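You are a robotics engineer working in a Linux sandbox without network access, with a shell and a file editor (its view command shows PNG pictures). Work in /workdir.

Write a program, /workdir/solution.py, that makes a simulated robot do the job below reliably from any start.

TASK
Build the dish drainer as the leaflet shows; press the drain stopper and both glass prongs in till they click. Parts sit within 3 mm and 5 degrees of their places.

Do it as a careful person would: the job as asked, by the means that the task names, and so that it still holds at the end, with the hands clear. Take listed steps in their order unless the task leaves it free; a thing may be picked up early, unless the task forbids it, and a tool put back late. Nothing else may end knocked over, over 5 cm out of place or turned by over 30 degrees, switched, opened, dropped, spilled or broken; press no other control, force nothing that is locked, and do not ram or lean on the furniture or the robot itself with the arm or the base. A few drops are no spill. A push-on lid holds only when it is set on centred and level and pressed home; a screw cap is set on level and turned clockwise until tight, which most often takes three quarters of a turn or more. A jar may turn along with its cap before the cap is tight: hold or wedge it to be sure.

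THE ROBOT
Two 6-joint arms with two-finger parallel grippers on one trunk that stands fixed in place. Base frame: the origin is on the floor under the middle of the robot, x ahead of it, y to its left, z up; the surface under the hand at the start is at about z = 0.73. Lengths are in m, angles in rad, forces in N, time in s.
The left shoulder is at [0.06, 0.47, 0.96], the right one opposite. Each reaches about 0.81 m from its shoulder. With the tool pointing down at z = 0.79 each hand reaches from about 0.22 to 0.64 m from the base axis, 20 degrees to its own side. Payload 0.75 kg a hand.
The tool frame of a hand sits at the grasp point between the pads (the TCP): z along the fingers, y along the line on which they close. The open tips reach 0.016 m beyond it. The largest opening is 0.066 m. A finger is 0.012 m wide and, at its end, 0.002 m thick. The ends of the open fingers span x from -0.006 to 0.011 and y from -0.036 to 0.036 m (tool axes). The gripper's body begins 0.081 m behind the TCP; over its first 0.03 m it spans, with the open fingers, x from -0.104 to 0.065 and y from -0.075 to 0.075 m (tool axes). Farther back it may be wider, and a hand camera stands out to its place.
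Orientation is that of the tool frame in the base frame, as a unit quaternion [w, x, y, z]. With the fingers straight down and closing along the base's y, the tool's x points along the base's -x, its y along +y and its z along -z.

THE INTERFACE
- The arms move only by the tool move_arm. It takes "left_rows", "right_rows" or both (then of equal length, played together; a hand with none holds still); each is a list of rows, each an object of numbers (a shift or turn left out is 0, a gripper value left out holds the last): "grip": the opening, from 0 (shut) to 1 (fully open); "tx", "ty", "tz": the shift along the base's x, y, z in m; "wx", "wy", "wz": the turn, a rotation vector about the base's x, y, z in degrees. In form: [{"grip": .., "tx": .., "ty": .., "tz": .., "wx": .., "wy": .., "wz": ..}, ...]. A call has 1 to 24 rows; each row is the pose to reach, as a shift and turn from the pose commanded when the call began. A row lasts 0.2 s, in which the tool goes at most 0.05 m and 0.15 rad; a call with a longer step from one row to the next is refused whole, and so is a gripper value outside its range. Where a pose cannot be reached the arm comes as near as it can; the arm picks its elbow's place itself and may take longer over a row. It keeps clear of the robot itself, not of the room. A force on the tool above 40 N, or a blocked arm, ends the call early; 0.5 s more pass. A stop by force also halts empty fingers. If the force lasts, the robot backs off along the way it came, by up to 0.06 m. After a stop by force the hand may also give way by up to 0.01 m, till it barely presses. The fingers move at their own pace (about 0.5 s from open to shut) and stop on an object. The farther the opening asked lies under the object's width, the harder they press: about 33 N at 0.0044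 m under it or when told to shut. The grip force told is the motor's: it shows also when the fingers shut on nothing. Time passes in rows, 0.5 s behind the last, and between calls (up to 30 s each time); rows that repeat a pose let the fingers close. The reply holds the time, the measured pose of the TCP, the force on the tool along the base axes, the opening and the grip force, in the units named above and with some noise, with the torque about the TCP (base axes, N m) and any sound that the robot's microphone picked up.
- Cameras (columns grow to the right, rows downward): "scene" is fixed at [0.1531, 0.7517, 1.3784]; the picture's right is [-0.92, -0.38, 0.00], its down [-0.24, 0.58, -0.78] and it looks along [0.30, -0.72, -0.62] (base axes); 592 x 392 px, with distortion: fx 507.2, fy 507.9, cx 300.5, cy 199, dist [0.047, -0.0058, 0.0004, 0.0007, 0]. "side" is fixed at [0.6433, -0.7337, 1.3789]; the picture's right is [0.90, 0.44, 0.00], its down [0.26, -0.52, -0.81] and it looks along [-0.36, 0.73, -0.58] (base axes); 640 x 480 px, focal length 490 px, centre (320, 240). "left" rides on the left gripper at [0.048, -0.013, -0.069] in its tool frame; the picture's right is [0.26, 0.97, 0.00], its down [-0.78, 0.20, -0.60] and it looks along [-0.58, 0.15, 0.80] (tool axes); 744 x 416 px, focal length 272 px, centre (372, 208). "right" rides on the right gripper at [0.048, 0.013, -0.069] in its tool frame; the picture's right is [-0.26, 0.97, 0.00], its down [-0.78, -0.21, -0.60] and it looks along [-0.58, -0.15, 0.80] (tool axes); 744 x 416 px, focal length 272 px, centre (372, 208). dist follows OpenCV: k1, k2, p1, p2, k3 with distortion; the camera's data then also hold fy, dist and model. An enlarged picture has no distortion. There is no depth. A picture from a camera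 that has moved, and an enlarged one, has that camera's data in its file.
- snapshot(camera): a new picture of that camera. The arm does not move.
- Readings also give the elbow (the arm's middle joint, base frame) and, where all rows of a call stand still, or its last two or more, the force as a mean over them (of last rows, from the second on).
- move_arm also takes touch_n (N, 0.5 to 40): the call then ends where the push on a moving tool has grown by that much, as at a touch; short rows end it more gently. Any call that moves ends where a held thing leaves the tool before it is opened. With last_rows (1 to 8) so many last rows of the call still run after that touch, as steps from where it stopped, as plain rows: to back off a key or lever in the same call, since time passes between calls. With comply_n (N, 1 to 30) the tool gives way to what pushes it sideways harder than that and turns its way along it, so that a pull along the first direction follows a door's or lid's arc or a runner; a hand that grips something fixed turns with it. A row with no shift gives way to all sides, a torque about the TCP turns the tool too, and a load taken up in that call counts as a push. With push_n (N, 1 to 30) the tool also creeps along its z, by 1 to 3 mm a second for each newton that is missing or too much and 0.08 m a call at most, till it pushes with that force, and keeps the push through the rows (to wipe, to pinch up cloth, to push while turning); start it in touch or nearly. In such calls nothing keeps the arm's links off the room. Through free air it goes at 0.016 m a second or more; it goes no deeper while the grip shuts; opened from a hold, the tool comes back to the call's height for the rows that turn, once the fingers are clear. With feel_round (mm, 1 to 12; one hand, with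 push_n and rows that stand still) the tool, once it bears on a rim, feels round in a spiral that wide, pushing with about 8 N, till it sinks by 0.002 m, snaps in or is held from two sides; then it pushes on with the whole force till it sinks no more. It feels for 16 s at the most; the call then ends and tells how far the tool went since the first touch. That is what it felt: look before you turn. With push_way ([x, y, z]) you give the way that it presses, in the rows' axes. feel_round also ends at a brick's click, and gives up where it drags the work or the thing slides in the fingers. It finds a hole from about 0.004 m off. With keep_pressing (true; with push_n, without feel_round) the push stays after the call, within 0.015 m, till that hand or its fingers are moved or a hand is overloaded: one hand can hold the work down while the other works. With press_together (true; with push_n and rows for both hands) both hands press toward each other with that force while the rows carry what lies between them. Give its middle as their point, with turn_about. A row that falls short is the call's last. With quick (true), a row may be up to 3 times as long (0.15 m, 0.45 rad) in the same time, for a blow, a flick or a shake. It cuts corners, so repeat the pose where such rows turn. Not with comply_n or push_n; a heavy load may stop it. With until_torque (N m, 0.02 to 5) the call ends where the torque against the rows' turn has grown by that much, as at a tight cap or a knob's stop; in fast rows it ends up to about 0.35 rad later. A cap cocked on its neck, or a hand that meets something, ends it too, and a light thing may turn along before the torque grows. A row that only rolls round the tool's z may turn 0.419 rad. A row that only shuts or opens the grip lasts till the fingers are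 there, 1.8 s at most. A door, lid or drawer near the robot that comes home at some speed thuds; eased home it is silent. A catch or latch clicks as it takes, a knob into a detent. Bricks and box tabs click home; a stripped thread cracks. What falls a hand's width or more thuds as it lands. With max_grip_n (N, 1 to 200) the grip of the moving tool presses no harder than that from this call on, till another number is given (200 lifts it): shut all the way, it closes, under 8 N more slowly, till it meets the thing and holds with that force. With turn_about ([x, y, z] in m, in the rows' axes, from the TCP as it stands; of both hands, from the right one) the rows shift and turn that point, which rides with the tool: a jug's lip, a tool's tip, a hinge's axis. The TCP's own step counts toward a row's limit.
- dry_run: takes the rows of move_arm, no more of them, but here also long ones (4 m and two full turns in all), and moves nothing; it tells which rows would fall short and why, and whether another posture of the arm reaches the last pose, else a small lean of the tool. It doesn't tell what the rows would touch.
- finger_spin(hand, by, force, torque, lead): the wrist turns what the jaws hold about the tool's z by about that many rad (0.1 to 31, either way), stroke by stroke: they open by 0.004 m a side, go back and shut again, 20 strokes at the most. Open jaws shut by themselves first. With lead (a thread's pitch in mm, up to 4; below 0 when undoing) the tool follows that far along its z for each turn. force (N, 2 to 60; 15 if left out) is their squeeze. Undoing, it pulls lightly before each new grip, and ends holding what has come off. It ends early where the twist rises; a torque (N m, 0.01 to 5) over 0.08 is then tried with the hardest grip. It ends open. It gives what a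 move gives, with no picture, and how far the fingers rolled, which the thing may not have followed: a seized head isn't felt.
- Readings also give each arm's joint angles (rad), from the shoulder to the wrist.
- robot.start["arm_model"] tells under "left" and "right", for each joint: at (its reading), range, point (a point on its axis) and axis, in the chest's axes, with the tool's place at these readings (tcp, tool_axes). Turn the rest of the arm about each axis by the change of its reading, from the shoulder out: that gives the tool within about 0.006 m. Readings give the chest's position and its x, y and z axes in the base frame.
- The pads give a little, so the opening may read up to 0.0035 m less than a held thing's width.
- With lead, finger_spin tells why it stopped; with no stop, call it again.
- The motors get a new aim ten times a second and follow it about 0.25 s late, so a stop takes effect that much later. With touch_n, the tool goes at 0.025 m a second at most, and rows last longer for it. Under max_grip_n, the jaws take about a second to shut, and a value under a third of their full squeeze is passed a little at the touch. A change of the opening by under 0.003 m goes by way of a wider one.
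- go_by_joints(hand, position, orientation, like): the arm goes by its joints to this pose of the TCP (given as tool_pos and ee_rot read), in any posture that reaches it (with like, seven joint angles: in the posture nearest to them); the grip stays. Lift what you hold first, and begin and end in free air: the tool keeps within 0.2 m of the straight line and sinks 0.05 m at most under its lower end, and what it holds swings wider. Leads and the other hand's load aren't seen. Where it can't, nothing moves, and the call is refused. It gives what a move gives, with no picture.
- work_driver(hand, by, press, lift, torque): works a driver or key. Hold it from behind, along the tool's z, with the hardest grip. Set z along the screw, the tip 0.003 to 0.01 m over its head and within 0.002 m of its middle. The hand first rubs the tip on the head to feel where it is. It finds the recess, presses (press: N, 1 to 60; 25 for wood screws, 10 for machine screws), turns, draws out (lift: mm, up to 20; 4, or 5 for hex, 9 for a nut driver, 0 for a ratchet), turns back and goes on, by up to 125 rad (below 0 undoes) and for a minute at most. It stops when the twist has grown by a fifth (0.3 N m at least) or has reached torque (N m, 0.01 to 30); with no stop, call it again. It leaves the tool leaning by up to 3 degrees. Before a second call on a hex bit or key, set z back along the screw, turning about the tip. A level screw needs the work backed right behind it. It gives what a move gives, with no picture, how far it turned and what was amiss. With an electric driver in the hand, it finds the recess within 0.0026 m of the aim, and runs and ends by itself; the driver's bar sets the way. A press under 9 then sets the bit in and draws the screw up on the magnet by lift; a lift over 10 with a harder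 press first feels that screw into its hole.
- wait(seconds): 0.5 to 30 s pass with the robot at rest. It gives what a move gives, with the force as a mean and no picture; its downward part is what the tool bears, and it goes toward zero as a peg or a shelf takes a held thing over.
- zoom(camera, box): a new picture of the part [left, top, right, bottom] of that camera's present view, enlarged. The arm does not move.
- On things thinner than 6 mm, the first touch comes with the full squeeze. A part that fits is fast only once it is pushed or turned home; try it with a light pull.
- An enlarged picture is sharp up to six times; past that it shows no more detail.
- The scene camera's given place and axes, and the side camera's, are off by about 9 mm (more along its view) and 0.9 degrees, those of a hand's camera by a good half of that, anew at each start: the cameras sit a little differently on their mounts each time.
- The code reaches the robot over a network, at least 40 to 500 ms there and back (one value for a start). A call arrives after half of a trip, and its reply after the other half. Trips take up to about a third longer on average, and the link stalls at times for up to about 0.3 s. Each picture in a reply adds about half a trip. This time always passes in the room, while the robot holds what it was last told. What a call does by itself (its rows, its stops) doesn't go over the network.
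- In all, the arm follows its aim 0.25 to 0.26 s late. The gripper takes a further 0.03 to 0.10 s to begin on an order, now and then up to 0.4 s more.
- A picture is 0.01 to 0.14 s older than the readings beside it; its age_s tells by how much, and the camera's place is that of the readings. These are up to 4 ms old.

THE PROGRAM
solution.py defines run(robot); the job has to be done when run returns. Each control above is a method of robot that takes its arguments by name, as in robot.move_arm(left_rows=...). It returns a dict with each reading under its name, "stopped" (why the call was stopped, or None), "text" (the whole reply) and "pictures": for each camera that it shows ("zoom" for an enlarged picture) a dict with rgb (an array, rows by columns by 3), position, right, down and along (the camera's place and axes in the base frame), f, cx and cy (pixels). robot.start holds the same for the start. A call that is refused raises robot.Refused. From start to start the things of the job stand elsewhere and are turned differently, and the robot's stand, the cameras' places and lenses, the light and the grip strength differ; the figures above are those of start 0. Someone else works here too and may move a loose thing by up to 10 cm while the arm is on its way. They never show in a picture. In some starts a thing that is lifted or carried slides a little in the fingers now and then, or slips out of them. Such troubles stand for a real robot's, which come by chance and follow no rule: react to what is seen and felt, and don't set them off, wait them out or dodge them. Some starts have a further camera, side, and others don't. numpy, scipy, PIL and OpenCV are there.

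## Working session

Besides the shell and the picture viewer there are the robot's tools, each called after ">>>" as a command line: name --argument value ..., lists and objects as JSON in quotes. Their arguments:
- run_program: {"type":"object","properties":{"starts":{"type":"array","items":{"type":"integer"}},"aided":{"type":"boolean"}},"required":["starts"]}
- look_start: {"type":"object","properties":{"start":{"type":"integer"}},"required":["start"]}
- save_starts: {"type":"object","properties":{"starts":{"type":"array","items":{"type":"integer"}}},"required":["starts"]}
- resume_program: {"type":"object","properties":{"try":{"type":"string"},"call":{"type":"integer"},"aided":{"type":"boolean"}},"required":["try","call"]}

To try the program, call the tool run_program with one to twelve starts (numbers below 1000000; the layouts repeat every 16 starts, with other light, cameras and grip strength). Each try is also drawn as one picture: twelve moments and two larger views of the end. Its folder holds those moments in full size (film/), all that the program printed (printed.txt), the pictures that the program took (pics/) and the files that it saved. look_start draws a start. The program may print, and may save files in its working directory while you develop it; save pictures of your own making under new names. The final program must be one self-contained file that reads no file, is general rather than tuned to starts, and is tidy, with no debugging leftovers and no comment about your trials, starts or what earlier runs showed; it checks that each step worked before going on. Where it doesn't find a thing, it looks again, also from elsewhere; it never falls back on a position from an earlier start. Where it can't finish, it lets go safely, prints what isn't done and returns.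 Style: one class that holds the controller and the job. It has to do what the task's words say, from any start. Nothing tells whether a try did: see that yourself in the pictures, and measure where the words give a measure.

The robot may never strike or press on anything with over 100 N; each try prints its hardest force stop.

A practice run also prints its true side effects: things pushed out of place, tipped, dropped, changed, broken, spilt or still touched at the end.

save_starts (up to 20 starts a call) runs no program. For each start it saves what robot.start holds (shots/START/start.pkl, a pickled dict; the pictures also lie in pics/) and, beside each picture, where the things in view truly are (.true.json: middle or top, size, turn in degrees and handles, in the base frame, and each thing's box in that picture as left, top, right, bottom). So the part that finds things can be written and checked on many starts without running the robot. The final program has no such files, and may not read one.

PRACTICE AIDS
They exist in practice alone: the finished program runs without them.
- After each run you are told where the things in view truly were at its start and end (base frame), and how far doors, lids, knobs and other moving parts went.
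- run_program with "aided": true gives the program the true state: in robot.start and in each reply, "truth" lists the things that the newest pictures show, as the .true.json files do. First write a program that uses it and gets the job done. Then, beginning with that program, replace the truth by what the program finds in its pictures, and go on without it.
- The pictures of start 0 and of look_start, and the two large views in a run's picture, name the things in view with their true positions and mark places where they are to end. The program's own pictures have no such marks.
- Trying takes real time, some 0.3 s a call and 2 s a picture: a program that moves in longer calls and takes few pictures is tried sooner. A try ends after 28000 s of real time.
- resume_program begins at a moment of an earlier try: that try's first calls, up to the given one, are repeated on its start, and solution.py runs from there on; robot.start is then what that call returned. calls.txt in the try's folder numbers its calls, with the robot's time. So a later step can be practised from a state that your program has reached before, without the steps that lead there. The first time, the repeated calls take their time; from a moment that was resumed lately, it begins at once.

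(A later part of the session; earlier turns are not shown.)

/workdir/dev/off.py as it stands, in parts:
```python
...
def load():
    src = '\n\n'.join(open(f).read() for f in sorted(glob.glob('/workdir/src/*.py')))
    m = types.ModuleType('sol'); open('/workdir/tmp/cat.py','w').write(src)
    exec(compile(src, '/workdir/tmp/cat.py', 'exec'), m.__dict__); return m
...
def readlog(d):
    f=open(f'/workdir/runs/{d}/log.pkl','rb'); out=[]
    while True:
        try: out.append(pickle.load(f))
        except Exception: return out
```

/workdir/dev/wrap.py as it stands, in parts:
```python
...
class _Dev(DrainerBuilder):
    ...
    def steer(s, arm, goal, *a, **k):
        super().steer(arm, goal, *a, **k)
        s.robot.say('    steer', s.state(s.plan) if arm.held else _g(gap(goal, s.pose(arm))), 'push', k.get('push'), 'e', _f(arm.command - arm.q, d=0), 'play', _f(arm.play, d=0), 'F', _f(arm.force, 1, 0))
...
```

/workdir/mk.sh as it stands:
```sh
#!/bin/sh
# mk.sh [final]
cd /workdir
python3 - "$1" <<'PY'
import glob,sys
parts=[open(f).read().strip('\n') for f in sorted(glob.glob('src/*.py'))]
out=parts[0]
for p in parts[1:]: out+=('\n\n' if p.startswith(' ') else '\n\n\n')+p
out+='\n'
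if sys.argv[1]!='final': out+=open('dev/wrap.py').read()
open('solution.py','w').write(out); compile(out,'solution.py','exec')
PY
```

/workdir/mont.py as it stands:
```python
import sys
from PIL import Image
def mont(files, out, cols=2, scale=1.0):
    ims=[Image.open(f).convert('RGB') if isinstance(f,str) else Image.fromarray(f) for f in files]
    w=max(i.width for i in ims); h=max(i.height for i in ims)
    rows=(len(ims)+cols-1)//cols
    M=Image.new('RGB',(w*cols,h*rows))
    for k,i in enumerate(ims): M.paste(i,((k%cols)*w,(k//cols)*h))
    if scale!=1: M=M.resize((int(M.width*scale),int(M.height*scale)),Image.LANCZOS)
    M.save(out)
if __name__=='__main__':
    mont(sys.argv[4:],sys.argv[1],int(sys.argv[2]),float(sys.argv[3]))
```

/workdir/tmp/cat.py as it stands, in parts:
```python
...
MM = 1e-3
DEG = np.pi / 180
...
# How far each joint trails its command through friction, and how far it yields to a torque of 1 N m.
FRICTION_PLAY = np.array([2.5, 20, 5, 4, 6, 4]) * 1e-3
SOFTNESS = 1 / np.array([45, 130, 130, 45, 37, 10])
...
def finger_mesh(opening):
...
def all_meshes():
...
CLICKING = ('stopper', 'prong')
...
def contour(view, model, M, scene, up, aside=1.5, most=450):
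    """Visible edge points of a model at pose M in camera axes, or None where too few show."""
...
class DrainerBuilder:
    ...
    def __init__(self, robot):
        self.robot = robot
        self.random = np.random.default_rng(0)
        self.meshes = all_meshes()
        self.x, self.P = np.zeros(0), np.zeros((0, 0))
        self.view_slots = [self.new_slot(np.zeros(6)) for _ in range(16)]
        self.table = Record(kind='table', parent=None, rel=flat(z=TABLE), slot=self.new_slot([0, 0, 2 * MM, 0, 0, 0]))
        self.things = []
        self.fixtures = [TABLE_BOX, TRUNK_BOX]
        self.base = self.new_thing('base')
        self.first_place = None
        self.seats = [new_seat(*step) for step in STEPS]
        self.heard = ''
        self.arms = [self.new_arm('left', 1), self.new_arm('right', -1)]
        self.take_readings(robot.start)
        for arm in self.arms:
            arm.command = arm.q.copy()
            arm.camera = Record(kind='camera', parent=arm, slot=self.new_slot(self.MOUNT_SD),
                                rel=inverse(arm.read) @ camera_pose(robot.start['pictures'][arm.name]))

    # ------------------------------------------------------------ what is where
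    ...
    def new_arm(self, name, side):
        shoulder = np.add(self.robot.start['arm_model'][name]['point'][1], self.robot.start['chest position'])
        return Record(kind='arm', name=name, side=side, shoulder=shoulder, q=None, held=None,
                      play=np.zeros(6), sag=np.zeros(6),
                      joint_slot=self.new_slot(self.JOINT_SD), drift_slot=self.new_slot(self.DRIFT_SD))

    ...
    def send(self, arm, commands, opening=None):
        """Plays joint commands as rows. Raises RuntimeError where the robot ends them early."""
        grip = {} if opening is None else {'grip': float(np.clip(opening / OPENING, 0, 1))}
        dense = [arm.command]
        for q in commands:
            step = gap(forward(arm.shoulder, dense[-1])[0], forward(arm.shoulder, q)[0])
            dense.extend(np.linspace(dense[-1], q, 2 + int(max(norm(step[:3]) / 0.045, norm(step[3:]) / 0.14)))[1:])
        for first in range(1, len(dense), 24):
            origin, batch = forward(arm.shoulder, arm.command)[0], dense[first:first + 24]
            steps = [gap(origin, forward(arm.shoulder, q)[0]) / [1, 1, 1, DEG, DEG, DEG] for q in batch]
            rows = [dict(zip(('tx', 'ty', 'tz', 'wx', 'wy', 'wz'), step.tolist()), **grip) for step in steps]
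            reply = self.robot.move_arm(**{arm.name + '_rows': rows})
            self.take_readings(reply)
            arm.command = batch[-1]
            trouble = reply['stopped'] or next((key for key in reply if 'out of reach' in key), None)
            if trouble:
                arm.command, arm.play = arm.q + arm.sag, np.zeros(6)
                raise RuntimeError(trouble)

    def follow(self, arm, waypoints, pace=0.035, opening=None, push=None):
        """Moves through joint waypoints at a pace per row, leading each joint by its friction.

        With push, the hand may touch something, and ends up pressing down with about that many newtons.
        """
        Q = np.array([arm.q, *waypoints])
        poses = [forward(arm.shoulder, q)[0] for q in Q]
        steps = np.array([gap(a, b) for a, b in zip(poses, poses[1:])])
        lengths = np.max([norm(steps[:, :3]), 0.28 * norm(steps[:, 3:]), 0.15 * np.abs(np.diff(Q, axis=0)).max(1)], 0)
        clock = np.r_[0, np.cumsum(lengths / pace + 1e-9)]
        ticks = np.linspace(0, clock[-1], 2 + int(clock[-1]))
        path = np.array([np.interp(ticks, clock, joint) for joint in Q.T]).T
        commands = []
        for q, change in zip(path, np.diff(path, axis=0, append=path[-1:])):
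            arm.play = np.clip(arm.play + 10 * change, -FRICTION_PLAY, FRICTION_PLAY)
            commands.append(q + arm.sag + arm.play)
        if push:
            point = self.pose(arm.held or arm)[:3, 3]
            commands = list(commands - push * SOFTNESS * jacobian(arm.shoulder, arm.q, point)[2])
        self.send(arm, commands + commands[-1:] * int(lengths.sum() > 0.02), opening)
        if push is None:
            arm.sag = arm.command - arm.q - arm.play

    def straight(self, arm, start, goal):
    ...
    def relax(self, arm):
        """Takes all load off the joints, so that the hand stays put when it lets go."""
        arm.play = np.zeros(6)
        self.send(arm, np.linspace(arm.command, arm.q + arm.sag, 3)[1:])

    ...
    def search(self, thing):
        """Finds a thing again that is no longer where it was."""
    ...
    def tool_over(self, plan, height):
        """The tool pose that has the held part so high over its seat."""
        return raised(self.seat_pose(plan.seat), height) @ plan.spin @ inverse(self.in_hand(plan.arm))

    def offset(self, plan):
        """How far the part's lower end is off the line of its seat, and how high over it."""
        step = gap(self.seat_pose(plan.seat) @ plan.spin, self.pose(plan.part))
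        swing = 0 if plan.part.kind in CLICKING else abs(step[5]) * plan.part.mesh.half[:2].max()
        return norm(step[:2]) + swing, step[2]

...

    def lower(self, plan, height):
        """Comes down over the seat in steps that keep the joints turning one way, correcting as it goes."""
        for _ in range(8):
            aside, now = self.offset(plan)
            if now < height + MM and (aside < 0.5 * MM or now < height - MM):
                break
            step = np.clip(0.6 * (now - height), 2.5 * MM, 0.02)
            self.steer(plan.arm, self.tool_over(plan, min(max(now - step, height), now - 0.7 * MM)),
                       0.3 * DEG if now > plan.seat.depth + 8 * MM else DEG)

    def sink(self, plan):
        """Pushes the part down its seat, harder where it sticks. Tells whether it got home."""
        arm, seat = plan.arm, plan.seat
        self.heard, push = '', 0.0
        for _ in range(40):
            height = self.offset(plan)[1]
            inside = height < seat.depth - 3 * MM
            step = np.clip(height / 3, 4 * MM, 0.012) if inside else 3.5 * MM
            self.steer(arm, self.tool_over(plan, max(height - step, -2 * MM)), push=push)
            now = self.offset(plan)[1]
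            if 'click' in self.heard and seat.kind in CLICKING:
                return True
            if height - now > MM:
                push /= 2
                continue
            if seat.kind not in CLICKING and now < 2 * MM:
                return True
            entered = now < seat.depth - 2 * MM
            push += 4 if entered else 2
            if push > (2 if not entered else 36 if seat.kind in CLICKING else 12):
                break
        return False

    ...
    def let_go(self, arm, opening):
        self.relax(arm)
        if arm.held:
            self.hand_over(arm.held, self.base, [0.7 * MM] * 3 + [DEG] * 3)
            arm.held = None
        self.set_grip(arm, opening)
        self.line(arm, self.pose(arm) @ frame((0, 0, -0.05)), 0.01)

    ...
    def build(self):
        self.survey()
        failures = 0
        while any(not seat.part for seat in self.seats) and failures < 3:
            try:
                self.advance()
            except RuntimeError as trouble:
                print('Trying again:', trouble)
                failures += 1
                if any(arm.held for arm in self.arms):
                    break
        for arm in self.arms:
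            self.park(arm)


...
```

```bash
cd /workdir && cat > dev/ed.py <<'EOF'
import glob
def sub(old, new, count=1):
    hits=[f for f in glob.glob('/workdir/src/*.py')+['/workdir/dev/wrap.py'] if old in open(f).read()]
    assert len(hits)==1, (hits, old[:60])
    s=open(hits[0]).read(); assert count==0 or s.count(old)==count, (s.count(old), old[:60])
    open(hits[0],'w').write(s.replace(old,new))
def method(name, new):
    "replace a method (or function) of the solution"
    import re
    for f in glob.glob('/workdir/src/*.py'):
        s=open(f).read()
        mm=re.search(r'^( *)def %s\(.*?(?=^\1(?:def |# -----)|^\S|\Z)'%name, s, re.S|re.M) if ('    def %s('%name) in s else re.search(r'^()def %s\(.*?\n(?=\S|\Z)'%name, s, re.S|re.M)
        if mm:
            tail='' if not new.strip() else '\n\n' if mm.group(1) else '\n\n\n'
            open(f,'w').write(s[:mm.start()]+new.strip('\n')+tail+s[mm.end():]); return
    raise KeyError(name)
EOF
cd dev && python3 - <<'EOF'
from ed import *
sub("np.array([2.5, 20, 5, 4, 6, 4])","np.array([1.8, 20, 5, 2, 3, 2.5])")
sub("""q=None, held=None,
                      play=np.zeros(6), sag=np.zeros(6),
""","""q=None, held=None, play=np.zeros(6),
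""")
sub("arm.command, arm.play = arm.q + arm.sag, np.zeros(6)","arm.command, arm.play = arm.q, np.zeros(6)")
sub("commands.append(q + arm.sag + arm.play)","commands.append(q + arm.play)")
sub("""        self.send(arm, commands + commands[-1:] * int(lengths.sum() > 0.02), opening)
        if push is None:
            arm.sag = arm.command - arm.q - arm.play
""","""        far = int(lengths.sum() > 0.02)
        self.send(arm, commands + commands[-1:] * far, opening)
        if push is None:
            arm.command = arm.command + (1 if far else 0.6) * (arm.q + arm.play - arm.command)
""")
sub("np.linspace(arm.command, arm.q + arm.sag, 3)","np.linspace(arm.command, arm.q, 3)")
sub("if 'click' in self.heard and seat.kind in CLICKING:","if seat.kind in CLICKING and ('click' in self.heard or 'snap' in self.heard):")
sub("36 if seat.kind","24 if seat.kind")
method('lower','''
    def lower(self, plan, height):
        """Comes down over the seat in steps that keep the joints turning one way, correcting as it goes."""
        for _ in range(5):
            aside, now = self.offset(plan)
            if now < height + 1.5 * MM and (aside < MM or now < height - 0.5 * MM):
                break
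            step = np.clip(0.6 * (now - height), 3 * MM, 0.02)
            self.steer(plan.arm, self.tool_over(plan, min(max(now - step, height), now - MM)),
                       0.4 * DEG if now > plan.seat.depth + 8 * MM else DEG)
''')
sub("""                if any(arm.held for arm in self.arms):
                    break
""","""                for arm in self.arms:
                    if arm.held:
                        self.let_go(arm, arm.opening + 0.012)
                        failures = 9
""")
EOF
cd ..; ./mk.sh
```

```text
(no output)
```

>>> run_program --starts '[8]' --aided true

```text
start 8: the program ran to its end; ended at 710 s after 521 calls; force stops 0; side effects: none; picture: runs/013_start8/film.png
truly, at the start (base frame, m): drainer base middle [0.468, -0.022, 0.742], turned -89.0 degrees; drainer rail middle [0.299, 0.111, 0.741], turned -80.0 degrees; drainer rail middle [0.328, -0.118, 0.741], turned -90.0 degrees; plate hoop middle [0.499, 0.406, 0.789], turned -96.0 degrees; plate hoop middle [0.495, 0.369, 0.789], turned -96.0 degrees; plate hoop middle [0.491, 0.331, 0.789], turned -96.0 degrees; plate hoop middle [0.487, 0.293, 0.789], turned -96.0 degrees; plate hoop middle [0.484, 0.255, 0.789], turned -96.0 degrees; cutlery cup middle [0.338, -0.343, 0.775], turned -115.0 degrees; cup divider middle [0.435, -0.386, 0.792], turned -97.0 degrees; glass prong middle [0.568, -0.276, 0.793], turned 91.0 degrees; glass prong middle [0.568, -0.328, 0.793], turned 91.0 degrees; drain stopper middle [0.283, -0.251, 0.743], turned -162.0 degrees; hoop holder middle [0.491, 0.331, 0.752], turned -96.0 degrees; divider rack middle [0.435, -0.386, 0.75], turned -97.0 degrees; prong holder middle [0.568, -0.302, 0.74], turned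 -89.0 degrees
truly, at the end (base frame, m): drainer base middle [0.398, 0.048, 0.742], turned -88.0 degrees; drainer rail middle [0.342, 0.093, 0.749], turned -88.0 degrees; drainer rail middle [0.452, 0.097, 0.749], turned -88.0 degrees; plate hoop middle [0.394, 0.162, 0.789], turned -88.0 degrees; plate hoop middle [0.395, 0.13, 0.789], turned -88.0 degrees; plate hoop middle [0.397, 0.097, 0.789], turned -88.0 degrees; plate hoop middle [0.397, 0.065, 0.789], turned -88.0 degrees; plate hoop middle [0.4, 0.034, 0.789], turned -88.0 degrees; cutlery cup middle [0.445, -0.063, 0.783], turned -88.0 degrees; cup divider middle [0.445, -0.063, 0.794], turned -88.0 degrees; glass prong middle [0.369, -0.087, 0.797], turned 122.0 degrees; glass prong middle [0.367, -0.037, 0.797], turned 152.0 degrees; drain stopper middle [0.328, -0.063, 0.754], turned -160.0 degrees; divider rack middle [0.436, -0.386, 0.75], turned -97.0 degrees; hoop holder middle [0.49, 0.331, 0.752], turned -96.0 degrees; prong holder middle [0.567, -0.302, 0.74], turned -89.0 degrees
```

```bash
cd /workdir && sed 's/ e \[.*//' runs/013_start8/log.txt | tail -n +9 | cut -c1-200 | head -120
```

```text
12 13s INSTALL stopper right [110 -74 10] cost 0.03 toolz [-0.09 0.00 -1.00] real 24
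14 21s   confirm stopper True [1.5 1.0 0.2][-0.0 0.0 0.9] sth:0.67/214
16 24s   confirm stopper True [0.1 0.4 -0.0][-0.0 -0.0 -0.2] sth:0.65/214
18 27s     steer [1.4 -0.2 -0.5][0.1 0.1 0.1] push None
20 30s   grip 0 0.0127
23 40s   watch left True cam-target [21 255 107]
25 40s   confirm base True [0.6 1.0 -0.7][0.0 -0.0 0.1] baf:0.78/326 bah:0.65/142
25 40s   inspect [-7.4 -6.2 27.7][-2.2 2.3 0.6] sth:0.59/184 stf:0.65/81 inhand [0.5 -0.0 -0.5][0.3 2.2 -0.0] err [-1.3 -1.3 1.1] tilt 2
26 43s     steer [-0.1 1.1 23.5][-0.3 0.3 -0.5] push None
27 44s     steer [0.2 0.5 19.7][0.2 0.3 -0.1] push None
29 44s   confirm base True [-0.8 0.4 0.1][-0.0 0.0 0.0] bao:0.73/355 bah:0.65/175
29 44s   inspect [0.9 0.8 19.1][0.4 -0.2 -0.1] sth:0.61/183 sto:0.74/150 inhand [-0.2 -0.1 -0.1][0.1 -0.5 0.0] err [-0.6 -1.0 0.6] tilt 1
30 46s     steer [0.6 0.4 16.9][0.3 -0.4 -0.2] push None
31 48s     steer [-0.4 -0.7 13.3][-0.0 0.0 0.1] push None
33 48s   confirm base True [0.1 0.1 0.0][-0.0 0.0 0.1] bao:0.74/359 bah:0.60/156
33 48s   inspect [-0.5 -0.6 13.1][0.1 -0.0 0.0] sth:0.66/184 sto:0.76/156 inhand [-0.1 0.0 0.1][-0.1 -0.0 0.0] err [0.1 -0.3 0.6] tilt 0
34 50s     steer [-1.9 -1.8 8.7][-0.3 0.3 0.0] push None
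35 51s     steer [-0.4 -0.2 6.9][0.1 -0.0 0.0] push None
36 52s     steer [0.3 0.5 4.7][0.2 -0.2 0.0] push 0.0
37 53s     steer [0.4 0.5 4.5][0.2 -0.2 0.0] push 0.0
38 54s     steer [-0.1 -0.1 1.8][0.1 -0.2 0.0] push 4.0
39 56s   !! None snap []
39 56s     steer [0.1 -0.4 -0.2][0.1 -0.2 -0.1] push 2.0
41 58s   grip 0.036000000000000004 0.0357
44 60s   confirm base True [-0.2 0.2 0.1][-0.0 -0.0 0.0] bao:0.73/330 bah:0.75/213 sto:0.76/193 sth:0.64/229
44 60s END [0.1 -0.2 0.1][-0.3 0.1 0.1] err [-0.3 -0.9 -0.3] tilt 0
44 60s INSTALL rail left [-46 -55 8] cost 0.08 toolz [-0.09 0.00 -1.00] real 91
46 64s   confirm rail True [-0.3 -0.7 0.2][-0.0 -0.0 0.0] raf:0.80/236
48 67s   confirm rail True [-0.5 -0.2 0.0][0.0 -0.0 0.0] raf:0.81/312
50 70s     steer [-0.3 -0.7 0.6][0.2 0.2 -0.0] push None
52 72s   grip 0 0.0232
56 86s   watch right True cam-target [-249 -98 191]
58 86s   confirm base True [1.1 -1.6 0.2][-0.0 0.0 -0.2] bah:0.73/220 baf:0.80/125 sth:0.81/109 stf:0.78/70
58 86s   inspect [-3.4 3.9 35.9][0.7 0.2 0.0] raf:0.85/281 rah:0.79/268 inhand [-0.5 0.1 -0.1][-0.3 0.2 0.0] err [-0.2 -0.2 0.9] tilt 1
59 88s     steer [1.5 -1.8 30.6][-0.2 -0.1 0.0] push None
60 89s     steer [-0.2 0.7 25.5][0.3 0.1 -0.0] push None
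62 89s   confirm base True [-0.1 -0.3 0.1][0.0 0.0 0.0] bao:0.77/175 baf:0.83/130 stf:0.77/83
62 89s   inspect [0.2 0.4 25.3][0.2 -0.4 -0.1] raf:0.86/281 rao:0.82/400 inhand [-0.1 0.2 0.1][-0.5 -0.1 0.1] err [0.2 -0.7 0.3] tilt 0
63 91s     steer [0.1 2.8 20.5][0.4 0.2 -0.1] push None
64 92s     steer [0.5 1.3 19.0][0.0 0.1 -0.0] push None
66 92s   confirm base True [0.1 -0.2 -0.1][0.0 -0.0 0.0] bao:0.80/120 baf:0.82/128 stf:0.78/89
66 92s   inspect [0.3 1.2 19.2][-0.0 0.0 -0.1] raf:0.86/281 rao:0.82/402 inhand [-0.0 0.0 0.0][-0.1 -0.0 0.0] err [-0.5 0.1 0.2] tilt 1
67 94s     steer [-1.1 0.7 15.8][0.2 0.1 -0.0] push None
68 96s     steer [0.1 -1.1 15.8][-0.4 -0.1 -0.0] push None
69 97s     steer [-0.8 0.0 15.0][-0.1 0.1 0.2] push None
70 98s     steer [0.3 -0.7 13.4][-0.4 -0.2 0.2] push 0.0
71 99s     steer [0.3 -0.8 12.3][-0.4 -0.2 0.2] push 0.0
72 100s     steer [0.3 -0.6 11.1][-0.4 -0.2 0.2] push 0.0
73 102s     steer [0.3 -0.7 9.8][-0.3 -0.3 0.1] push 0.0
74 103s     steer [0.2 -0.6 8.1][-0.4 -0.3 0.1] push 0.0
75 104s     steer [0.2 -0.5 7.3][-0.5 -0.4 0.1] push 0.0
76 105s     steer [-1.3 0.9 0.5][-0.4 -0.4 0.1] push 4.0
77 106s     steer [-0.4 0.0 0.4][-0.1 0.1 0.0] push 2.0
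79 109s   grip 0.04 0.04
82 111s   confirm base True [-0.1 0.9 -0.1][-0.0 -0.0 0.1] bao:0.79/143 baf:0.82/239 rao:0.85/449 raf:0.87/233 stf:0.83/136
82 111s END [-0.3 -0.3 0.5][0.3 -0.7 0.2] err [-0.4 -1.5 0.5] tilt 0
82 111s INSTALL rail left [-46 55 8] cost 0.73 toolz [-0.50 0.00 -0.87] real 168
85 118s   confirm rail True [0.3 -0.9 0.0][-0.0 0.0 0.0] raf:0.83/252
87 120s   confirm rail True [-1.1 -1.6 -0.1][-0.0 -0.0 -0.2] raf:0.70/247
89 124s     steer [1.3 0.1 -0.8][-0.2 -0.0 0.0] push None
91 126s   grip 0 0.0232
94 137s   watch right True cam-target [-258 31 92]
96 137s   confirm base True [-0.9 2.3 0.2][0.0 -0.0 0.0] bah:0.84/274 baf:0.88/105 rah:0.86/300 raf:0.83/153 sth:0.81/121 stf:0.83/27
96 137s   inspect [-4.4 -0.1 46.9][0.4 2.1 0.4] raf:0.82/240 rah:0.55/211 inhand [0.7 -0.6 -3.2][1.4 0.8 -1.1] err [-1.1 -3.8 -0.1] tilt 1
97 139s     steer [0.3 0.2 35.4][0.3 0.2 0.1] push None
98 141s     steer [-1.1 1.8 28.6][0.5 0.4 0.2] push None
99 142s     steer [0.0 -1.3 27.9][-0.3 -0.1 -0.0] push None
100 143s     steer [-1.6 0.7 23.5][-0.0 0.2 -0.3] push None
102 143s   confirm base True [-0.1 0.0 -0.0][-0.0 0.0 -0.0] bao:0.72/178 baf:0.33/77 rao:0.88/308 raf:0.85/127
102 143s   inspect [-0.1 2.2 24.6][-0.4 -1.0 -0.3] raf:0.86/245 rao:0.70/350 inhand [-0.2 0.3 0.2][-0.7 -0.3 0.5] err [-0.4 -2.4 0.5] tilt 1
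103 146s     steer [1.4 0.3 22.1][-0.2 -0.4 0.1] push None
104 147s     steer [1.7 0.2 20.7][0.0 -0.3 -0.1] push None
105 148s     steer [0.2 -0.7 21.0][-0.1 0.1 -0.3] push None
106 149s     steer [-0.1 -0.6 20.7][0.0 0.1 -0.3] push None
107 150s     steer [-0.1 -0.5 20.4][-0.0 0.1 -0.0] push None
109 150s   confirm base True [0.1 0.0 -0.0][-0.0 0.0 -0.0] bao:0.73/173 baf:0.87/80 rao:0.88/322 raf:0.85/122
109 150s   inspect [0.2 0.2 20.4][0.0 -0.2 0.1] raf:0.86/252 rao:0.72/354 inhand [-0.0 0.1 0.2][-0.1 0.1 0.1] err [0.1 -1.6 0.3] tilt 0
110 152s     steer [-0.1 0.4 18.1][0.2 0.0 0.2] push None
111 154s     steer [1.1 -0.2 17.0][0.1 -0.2 0.2] push None
112 155s     steer [-0.8 -0.4 15.3][-0.1 0.4 -0.0] push None
113 156s     steer [0.1 -0.8 14.4][-0.1 -0.0 0.2] push 0.0
114 157s     steer [-0.8 -0.1 9.1][0.1 0.1 0.2] push 2.0
115 158s     steer [-0.3 -0.2 5.2][-0.1 -0.0 -0.1] push 1.0
116 160s     steer [-0.5 -0.2 2.2][-0.1 0.1 0.2] push 0.5
117 161s     steer [-0.5 -0.3 0.5][-0.1 0.1 0.0] push 0.25
118 162s     steer [-0.5 -0.3 0.3][-0.1 0.1 0.0] push 0.125
120 164s   grip 0.04 0.04
123 167s   confirm base True [-0.1 -0.2 -0.1][-0.0 -0.0 -0.0] bao:0.89/175 baf:0.83/142 rao:0.85/448 raf:0.85/242 rao:0.88/344 raf:0.87/124
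123 167s END [-0.8 0.5 0.2][0.1 -0.3 0.1] err [0.1 -1.3 0.1] tilt 0
123 167s SLIDE left [-37.1 35.4 0.0 -74.3 70.8 0.0] [-97.0 -103.0 26.0]
126 176s   confirm base True [0.0 -0.8 0.0][-0.0 0.0 0.0] baf:0.82/252 raf:0.86/154 raf:0.86/299 stf:0.82/109
128 178s   confirm base True [-0.1 -0.2 0.0][-0.0 0.0 -0.0] baf:0.83/104 raf:0.86/100 raf:0.85/195 stf:0.81/110
130 182s     steer [-0.2 -0.4 -0.4][0.2 0.2 -0.0] push None
132 184s   grip 0 0.0028
136 192s   grip 0.016 0.0158
139 197s   confirm base True [1.8 0.7 -0.1][-0.0 -0.0 0.6] baf:0.75/251 raf:0.86/185 raf:0.85/300 stf:0.82/103
139 197s END slid [-69.8 69.2 -0.0][-0.0 0.0 0.6]
139 197s INSTALL hoop left [-110 0 8] cost 0.04 toolz [0.00 0.00 -1.00] real 288
141 201s   confirm hoop True [-1.8 0.4 0.0][-0.0 -0.0 -0.0] hof:0.82/128 hof:0.82/131 hof:0.73/114 hof:0.80/90 hof:0.70/162 hof:0.71/168
143 204s   confirm hoop True [0.0 0.6 -0.1][-0.0 -0.0 -0.1] hof:0.82/125 hof:0.65/46 hof:0.80/125 hof:0.74/121 hof:0.76/87 hof:0.80/157
145 207s     steer [-0.0 0.1 1.7][-0.2 0.1 -0.1] push None
147 210s   grip 0 0.0109
150 222s   watch right True cam-target [28 -261 97]
152 222s   confirm base True [0.6 -0.0 0.4][-0.0 0.0 0.1] bah:0.86/154 baf:0.80/183 rah:0.84/268 raf:0.86/231 rah:0.85/259 raf:0.86/35
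152 222s   inspect [-0.2 5.5 51.0][0.8 -0.6 0.1] hof:0.75/125 hoh:0.78/244 inhand [0.2 -0.1 -0.4][0.0 0.2 -0.0] err [-0.7 -1.2 -0.1] tilt 1
153 224s     steer [-2.5 3.5 39.8][0.8 0.1 0.2] push None
154 225s     steer [1.1 -0.3 38.0][0.0 -0.2 -0.2] push None
155 226s     steer [0.3 0.5 34.9][0.2 0.2 0.0] push None
157 226s   confirm base True [-0.2 -0.4 0.1][0.0 0.0 0.0] bao:0.86/169 baf:0.77/175 rao:0.83/216 raf:0.86/216 rao:0.86/195 raf:0.85/45
157 226s   inspect [0.4 1.0 34.6][0.4 0.1 -0.0] hof:0.75/125 hoo:0.73/292 inhand [-0.0 0.3 0.1][-0.2 0.0 0.0] err [-0.3 -0.3 -0.4] tilt 0
158 228s     steer [1.2 -2.7 33.7][-0.3 -0.0 0.1] push None
159 230s     steer [2.4 0.5 30.3][-0.0 -0.2 0.1] push None
160 231s     steer [0.3 -2.0 29.0][-0.3 -0.0 0.3] push None
161 232s     steer [-1.4 0.6 25.1][-0.0 0.1 -0.1] push None
163 232s   confirm base True [-0.0 -0.2 0.1][0.0 0.0 0.0] bao:0.85/174 baf:0.76/164 rao:0.83/208 raf:0.86/203 rao:0.85/191 raf:0.86/50
163 232s   inspect [-0.4 1.3 24.9][0.3 -0.2 -0.2] hof:0.76/124 hoo:0.73/303 inhand [-0.8 0.6 0.2][-0.3 -0.3 0.1] err [-0.4 -0.9 -0.1] tilt 0
164 234s     steer [-1.1 1.0 24.5][0.3 -0.1 -0.3] push None
165 236s     steer [-0.3 -0.4 22.9][-0.2 0.1 -0.2] push None
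166 237s     steer [0.9 1.2 19.4][0.2 -0.1 0.3] push 0.0
167 238s     steer [1.8 0.4 16.9][-0.0 -0.3 0.3] push 0.0
```

```bash
cd /workdir && sed 's/ e \[.*//' runs/013_start8/log.txt | tail -n +129 | grep -E "INSTALL|END|FAIL|watch|inspect|!!|FINI" | cut -c1-170; cp solution.py tmp/sol_013.py
```

```text
180 253s END [-0.5 1.6 -0.3][-1.7 0.0 -0.1] err [-0.8 1.2 -0.4] tilt 2
180 253s INSTALL hoop left [-78 0 8] cost 0.05 toolz [0.00 0.00 -1.00] real 380
191 274s   watch right True cam-target [32 -258 108]
193 274s   inspect [5.0 3.0 53.1][1.9 -1.8 0.6] hof:0.79/126 hoh:0.76/227 inhand [-0.8 0.5 0.2][-0.3 -0.4 0.1] err [-0.5 -0.6 0.0] tilt 2
199 280s   inspect [-0.1 1.8 33.7][0.2 -0.1 0.2] hof:0.76/125 hoo:0.74/270 inhand [0.1 0.4 -0.0][-0.3 -0.0 0.0] err [-0.1 -0.3 -0.3] tilt 1
203 283s   inspect [-1.6 1.3 25.8][0.3 0.4 -0.1] hof:0.76/125 hoo:0.67/278 inhand [-0.1 0.2 0.1][-0.1 0.0 -0.0] err [-0.2 0.0 -0.2] tilt 1
211 292s   inspect [2.4 -3.8 22.4][-0.7 -0.0 -0.1] hof:0.76/125 hoo:0.70/313 inhand [1.1 0.3 -0.2][-0.2 0.7 0.1] err [-0.6 -0.1 -0.6] tilt 1
218 299s   inspect [-1.9 1.2 34.5][0.3 0.2 0.2] hof:0.77/124 hoo:0.73/268 inhand [0.1 0.4 0.1][-0.2 0.0 0.0] err [-0.6 -0.1 -0.5] tilt 1
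225 306s   inspect [-0.5 2.0 24.8][0.0 0.0 -0.2] hof:0.78/124 hoo:0.70/280 inhand [-0.1 0.0 0.1][-0.0 -0.1 -0.0] err [-0.4 -0.0 -0.2] tilt 1
241 326s END [-0.7 1.0 -0.2][-2.2 0.1 0.1] err [-0.2 -0.9 -0.3] tilt 3
241 326s INSTALL hoop left [-46 0 8] cost 0.05 toolz [0.00 0.00 -1.00] real 498
252 347s   watch right True cam-target [93 -241 107]
254 347s   inspect [2.1 3.7 50.4][1.2 -0.8 -0.2] hof:0.79/125 hoh:0.73/217 inhand [-0.4 -0.1 0.1][0.1 -0.0 0.1] err [0.6 -1.3 -0.6] tilt 1
259 352s   inspect [-0.4 -0.2 35.4][-0.1 0.2 -0.0] hof:0.78/123 hoo:0.67/268 inhand [0.3 -0.2 0.5][0.1 0.2 -0.0] err [-0.0 -1.0 0.3] tilt 1
263 356s   inspect [0.1 0.2 26.9][0.1 -0.2 -0.0] hof:0.77/124 hoo:0.64/280 inhand [-0.2 0.2 -0.2][-0.1 -0.1 0.0] err [0.1 -1.8 -0.1] tilt 1
279 375s END [0.2 0.8 0.1][-1.7 -0.0 0.1] err [-0.7 -0.7 -0.0] tilt 2
279 375s INSTALL hoop left [-14 0 8] cost 0.07 toolz [-0.00 -0.09 -1.00] real 580
290 395s   watch right True cam-target [97 -240 107]
292 395s   inspect [4.1 2.2 51.6][0.7 -0.9 0.1] hof:0.78/124 hoh:0.68/223 inhand [-0.7 -0.6 0.4][0.4 -0.2 0.0] err [0.6 -1.5 0.5] tilt 1
296 399s   inspect [-1.6 0.9 36.5][0.1 0.5 0.1] hof:0.78/124 hoo:0.62/266 inhand [1.0 0.2 0.0][-0.1 0.6 -0.0] err [0.1 -1.2 0.5] tilt 0
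300 403s   inspect [-0.9 0.5 27.9][0.2 -0.0 0.0] hof:0.78/119 hoo:0.60/277 inhand [-0.2 0.1 -0.4][-0.1 -0.1 0.0] err [-0.7 -0.6 -0.1] tilt 0
317 423s END [-0.9 1.0 0.0][-1.6 0.1 0.1] err [-0.5 -0.5 -0.0] tilt 2
317 423s INSTALL hoop left [18 0 8] cost 0.14 toolz [-0.00 -0.17 -0.98] real 659
328 444s   watch right True cam-target [99 -241 109]
330 444s   inspect [1.1 5.1 52.5][1.3 -0.3 0.3] hof:0.74/118 hoh:0.64/224 inhand [-0.4 0.8 0.3][-0.5 0.1 0.1] err [0.2 -1.1 0.6] tilt 2
335 449s   inspect [-1.6 2.1 30.1][0.8 0.4 0.2] hof:0.74/120 hoo:0.60/277 inhand [0.3 0.7 -0.3][-0.4 0.1 -0.0] err [-0.8 -0.6 0.1] tilt 1
339 452s   inspect [-1.0 0.0 27.9][0.5 0.7 -0.1] hof:0.70/116 hoo:0.61/274 inhand [0.4 0.1 0.5][-0.0 0.3 -0.0] err [-1.0 -0.5 1.9] tilt 0
354 470s END [0.7 0.2 0.0][-3.4 -0.1 -0.0] err [-1.0 -0.8 -0.0] tilt 4
354 470s INSTALL cup right [113 44 8] cost 0.12 toolz [-0.00 -0.09 -1.00] real 744
367 504s   watch left True cam-target [-208 151 193]
369 504s   inspect [-4.4 -6.1 27.9][-0.9 1.4 0.3] cuh:0.58/301 cuf:0.72/112 inhand [0.5 -0.0 -0.6][0.0 0.3 -0.1] err [0.3 -0.8 0.1] tilt 2
372 507s   inspect [0.1 -1.7 22.9][-0.9 0.1 0.1] cuh:0.60/304 cuo:0.65/139 inhand [-0.2 -0.6 0.2][0.5 -0.1 0.0] err [-0.1 -0.5 0.0] tilt 1
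376 510s   inspect [-0.6 1.0 14.2][-0.2 0.1 -0.1] cuh:0.58/311 cuo:0.67/142 inhand [-0.0 -0.2 0.0][0.1 -0.0 -0.0] err [0.2 -1.3 0.4] tilt 0
388 525s END [0.2 1.2 0.1][0.3 0.3 -0.1] err [0.2 -1.4 0.2] tilt 0
388 525s INSTALL divider right [0 0 3] cost 0.19 toolz [0.26 0.00 -0.97] real 823
399 548s   watch left True cam-target [-202 75 87]
401 548s   inspect [4.5 0.2 113.2][1.0 -0.9 -0.6] dih:0.71/225 dif:0.85/220 inhand [-2.5 0.5 1.3][-0.3 -1.0 0.2] err [0.5 -1.3 -0.2] tilt 1
404 550s   inspect [-3.6 -2.4 93.8][-0.7 0.9 0.0] dih:0.70/223 dio:0.81/280 inhand [-0.6 -0.1 0.1][0.0 -0.2 -0.0] err [0.3 -1.3 -0.4] tilt 1
407 552s   inspect [0.8 -0.5 88.2][-0.6 0.1 0.2] dih:0.65/223 dio:0.81/280 inhand [-0.1 -0.1 -0.1][0.0 -0.1 -0.0] err [0.0 -1.5 0.0] tilt 1
414 560s   inspect [-1.2 -0.2 82.6][0.1 0.5 0.0] dih:0.70/223 dio:0.78/280 inhand [0.4 0.8 -0.1][-0.5 0.4 0.0] err [0.5 -1.8 0.4] tilt 1
419 565s   inspect [1.4 -1.3 98.9][-0.5 -0.4 0.1] dih:0.68/225 dio:0.83/281 inhand [1.4 -0.4 -0.5][0.3 0.3 0.0] err [1.1 -1.6 -0.3] tilt 0
425 571s   inspect [-0.6 0.3 88.5][0.1 -0.1 0.0] dih:0.73/226 dio:0.81/279 inhand [-0.3 -0.3 0.1][0.2 -0.0 0.1] err [1.3 -0.6 0.3] tilt 0
445 598s END [-0.4 -1.3 0.9][0.1 0.0 0.1] err [0.2 -1.5 0.7] tilt 0
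445 598s INSTALL prong right [85 -34 10] cost 0.02 toolz [0.00 0.00 -1.00] real 950
457 627s   watch left True cam-target [-217 151 193]
459 627s   inspect [-3.8 -2.9 43.1][-0.7 0.4 -0.2] prh:0.55/227 prf:0.85/69 inhand [0.7 -0.6 -0.7][0.3 0.2 0.1] err [-0.6 -1.1 1.3] tilt 0
465 633s   inspect [0.2 0.5 26.8][0.2 -0.2 0.1] prh:0.56/227 pro:0.87/88 inhand [-0.5 0.0 0.1][-0.0 -0.2 0.0] err [-0.1 -1.6 0.1] tilt 0
470 638s   inspect [-0.2 -1.5 18.2][0.0 0.2 -0.1] prh:0.55/228 pro:0.85/82 inhand [-0.2 0.0 0.2][-0.0 -0.1 0.1] err [-0.0 -1.5 0.4] tilt 0
478 648s   !! None snap []
483 654s END [-0.0 0.0 0.3][-0.1 -0.2 0.0] err [-0.3 -0.7 0.5] tilt 0
483 654s INSTALL prong right [135 -34 10] cost 0.03 toolz [0.04 -0.08 -1.00] real 1045
494 675s   watch left True cam-target [-206 144 197]
496 675s   inspect [0.0 -3.2 47.8][0.1 -0.4 -0.1] prh:0.62/225 prf:0.82/136 inhand [0.8 -1.1 -0.4][0.7 0.2 0.0] err [0.1 -1.2 0.2] tilt 0
503 682s   inspect [-1.1 0.6 26.9][0.0 0.2 -0.2] prh:0.62/232 pro:0.85/185 inhand [-0.2 -0.1 0.2][0.0 -0.1 0.1] err [0.5 -1.3 0.3] tilt 0
507 686s   inspect [0.2 0.2 19.9][0.2 -0.1 -0.1] prh:0.62/233 pro:0.87/181 inhand [0.2 0.1 -0.3][-0.0 0.0 0.2] err [0.6 -0.8 0.3] tilt 0
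514 695s   !! None snap []
519 701s END [0.3 -0.1 -0.0][-0.1 -0.1 -0.4] err [-0.4 -0.8 0.3] tilt 0
521 709s FINISHED real 1129 cpu 29
```

View /workdir/runs/013_start8/film.png

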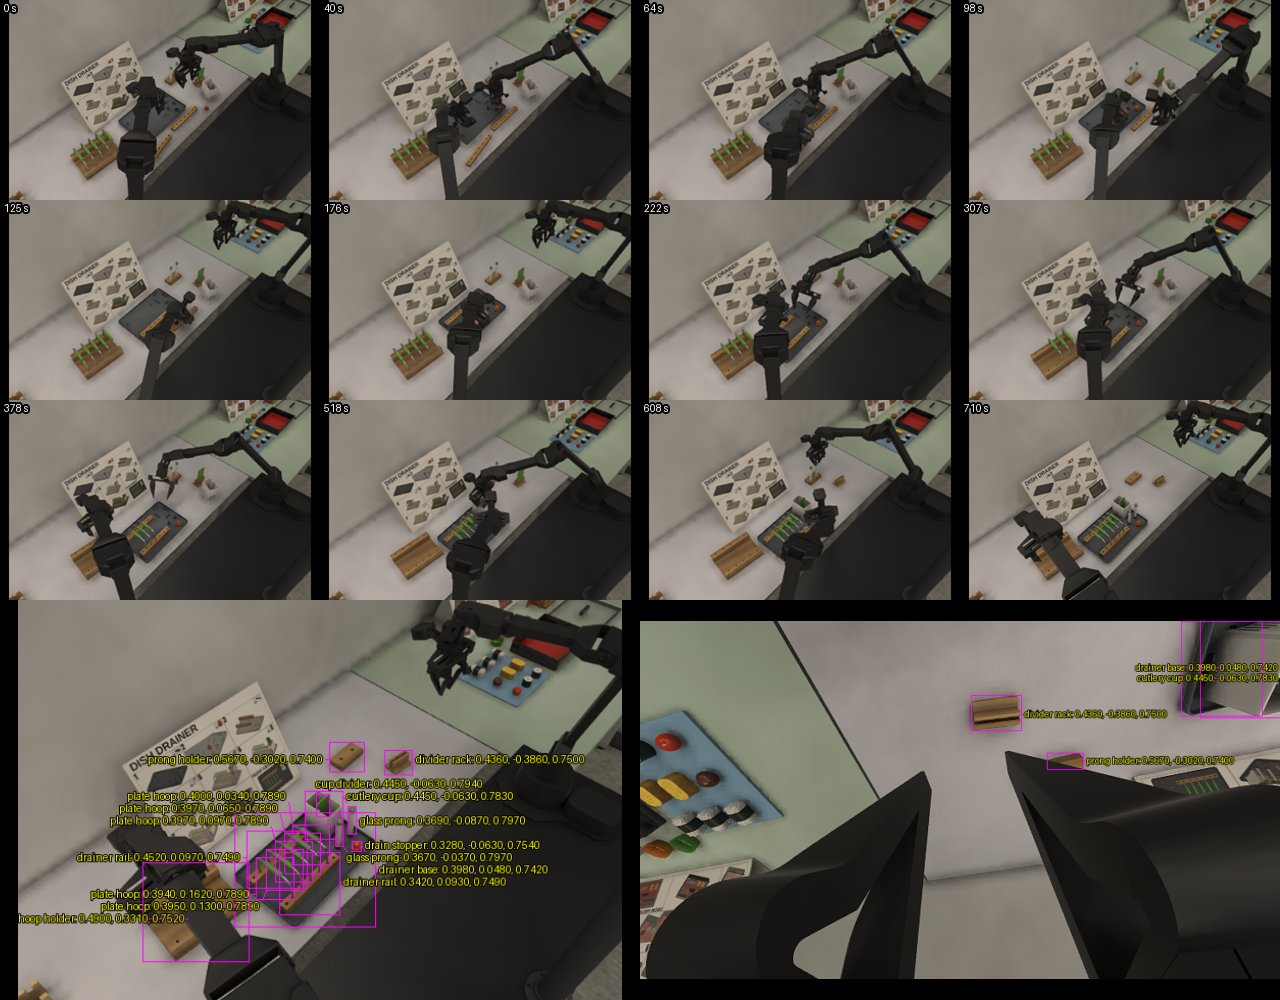

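```bash
cd /workdir/dev && cat >> off.py <<'EOF'
def saved_views(d):
    return {x[2]:x[3] for x in readlog(d) if x[0]=='view'}
def as_view(m, d, name, v, meshes):
    from PIL import Image
    view=types.SimpleNamespace(image=np.array(Image.open(f'/workdir/runs/{d}/pics/{name}').convert('RGB')).astype('f4'),f=v['f'],centre=v['centre'],size=v['size'])
    scene=[(meshes[k],M) for k,M,_ in v['things']]+[(m.finger_mesh(o),M) for o,M in v['fingers']]
    return view,scene
def overlay(m, d, name, v, meshes, scale=1, marks=True):
    view,scene=as_view(m,d,name,v,meshes)
    im=view.image*min(2.5,200/np.percentile(view.image,95))
    im=cv2.resize(np.clip(im,0,255).astype(np.uint8),None,fx=scale,fy=scale,interpolation=cv2.INTER_CUBIC if scale>1 else cv2.INTER_AREA)
    for model,M in scene if marks else []:
        p=m.contour(view,model,M,scene,v['W'][:3,2])
        if p is None: continue
        for (u,w),e in zip(p.uv,p.either): im[int(round((w+.5)*scale-.5)),int(round((u+.5)*scale-.5))]=(0,255,255) if e else (255,0,0)
    cv2.putText(im,name,(3,12),0,.45,(255,255,0)); return im
EOF
cat > ov.py <<'EOF'
"ov.py run cols scale n n n (negative n: no marks)"
from off import *
from PIL import Image
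import os
m=load(); meshes=m.all_meshes(); d=sys.argv[1]; V=saved_views(d); ims=[]; sc=float(sys.argv[3])
for n in map(int,sys.argv[4:]):
    f=glob.glob(f'/workdir/runs/{d}/pics/{abs(n):03d}_*.png')
    if not f: print('no picture',n); continue
    name=os.path.basename(f[0]); s=sc*744/Image.open(f[0]).width
    ims.append(overlay(m,d,name,V[name],meshes,s,n>0) if name in V else cv2.resize(np.array(Image.open(f[0]).convert('RGB')),None,fx=s,fy=s))
mont(ims,'/workdir/tmp/a.png',int(sys.argv[2]))
EOF
python3 ov.py 013_start8 2 1 156 -334 353 403 464 28; python3 -c "
from PIL import Image; print(Image.open('/workdir/runs/013_start8/pics/156_zoom.png').size)"
```

```text
no picture 156
no picture -334
no picture 353
no picture 464
no picture 28Traceback (most recent call last):
  File "<string>", line 2, in <module>
    from PIL import Image; print(Image.open('/workdir/runs/013_start8/pics/156_zoom.png').size)
                                 ~~~~~~~~~~^^^^^^^^^^^^^^^^^^^^^^^^^^^^^^^^^^^^^^^^^^^^^^
    fp = builtins.open(filename, "rb")
FileNotFoundError: [Errno 2] No such file or directory: '/workdir/runs/013_start8/pics/156_zoom.png'
```

View /workdir/tmp/a.png

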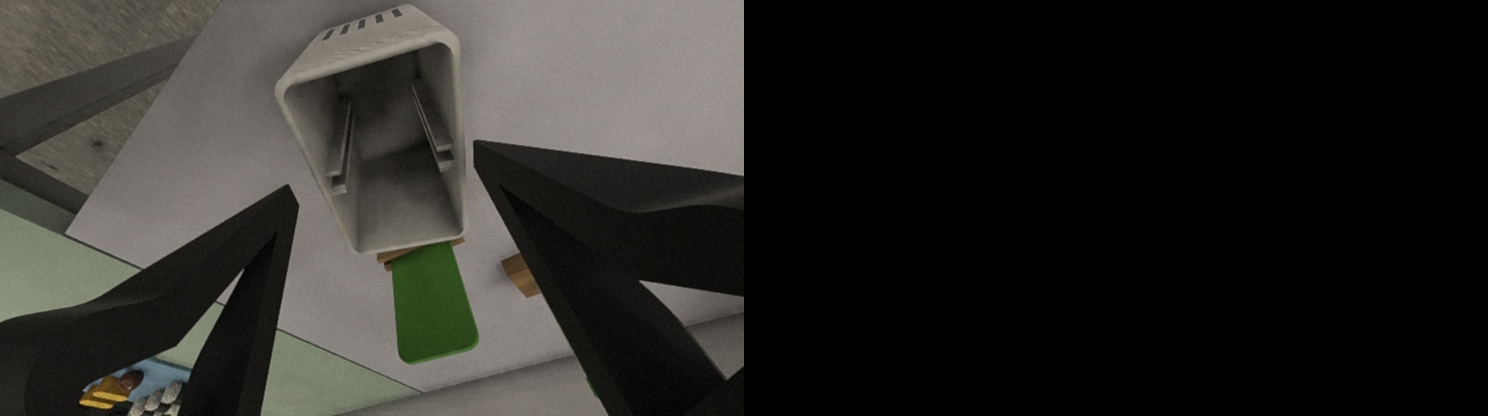

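```bash
cd /workdir/dev && sed -n 10,24p ../runs/013_start8/calls.txt | tr '\n' ';'; ls ../runs/013_start8/pics/*.png | wc -l; du -sh ../runs/013_start8; df -h /workdir | tail -1; cat >> off.py <<'EOF'
import os, functools
@functools.lru_cache(None)
def picmap(d):
    mine=[p['file'] for x in readlog(d) if x[0]!='view' and x[1]>0 for p in x[3]['pictures'].values()]
    theirs=sorted((f for f in glob.glob(f'/workdir/runs/{d}/pics/*.png') if not os.path.basename(f).startswith('000')),key=lambda f:int(os.path.basename(f).split('_')[0]))
    return dict(zip(mine,theirs),**{f'000_{c}.png':f'/workdir/runs/{d}/pics/000_{c}.png' for c in ('left','right')})
EOF
sed -i "s#Image.open(f'/workdir/runs/{d}/pics/{name}')#Image.open(picmap(d)[name])#" off.py
cat > ov.py <<'EOF'
"ov.py run cols scale n n n (negative n: no marks)"
from off import *
from PIL import Image
m=load(); meshes=m.all_meshes(); d=sys.argv[1]; V=saved_views(d); ims=[]; sc=float(sys.argv[3])
for n in map(int,sys.argv[4:]):
    name=min(picmap(d),key=lambda k:abs(int(k.split('_')[0])-abs(n))); f=picmap(d)[name]; s=sc*744/Image.open(f).width
    ims.append(overlay(m,d,name,V[name],meshes,s,n>0) if name in V else cv2.resize(np.array(Image.open(f).convert('RGB')),None,fx=s,fy=s))
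mont(ims,'/workdir/tmp/a.png',int(sys.argv[2]))
EOF
python3 ov.py 013_start8 2 1 156 -334 353 403 464 28
```

```text
10 11.1 s snapshot;11 13.0 s move_arm;12 13.3 s snapshot;13 21.4 s move_arm;14 21.6 s snapshot;15 23.6 s move_arm;16 23.9 s snapshot;17 25.6 s move_arm;18 27.0 s move_arm;19 28.2 s move_arm;20 29.8 s move_arm;21 32.6 s move_arm;22 35.8 s move_arm;23 40.4 s move_arm;24 40.7 s snapshot;145
65M	../runs/013_start8
/dev/vda        252G  2.1G   80G   3% /
```

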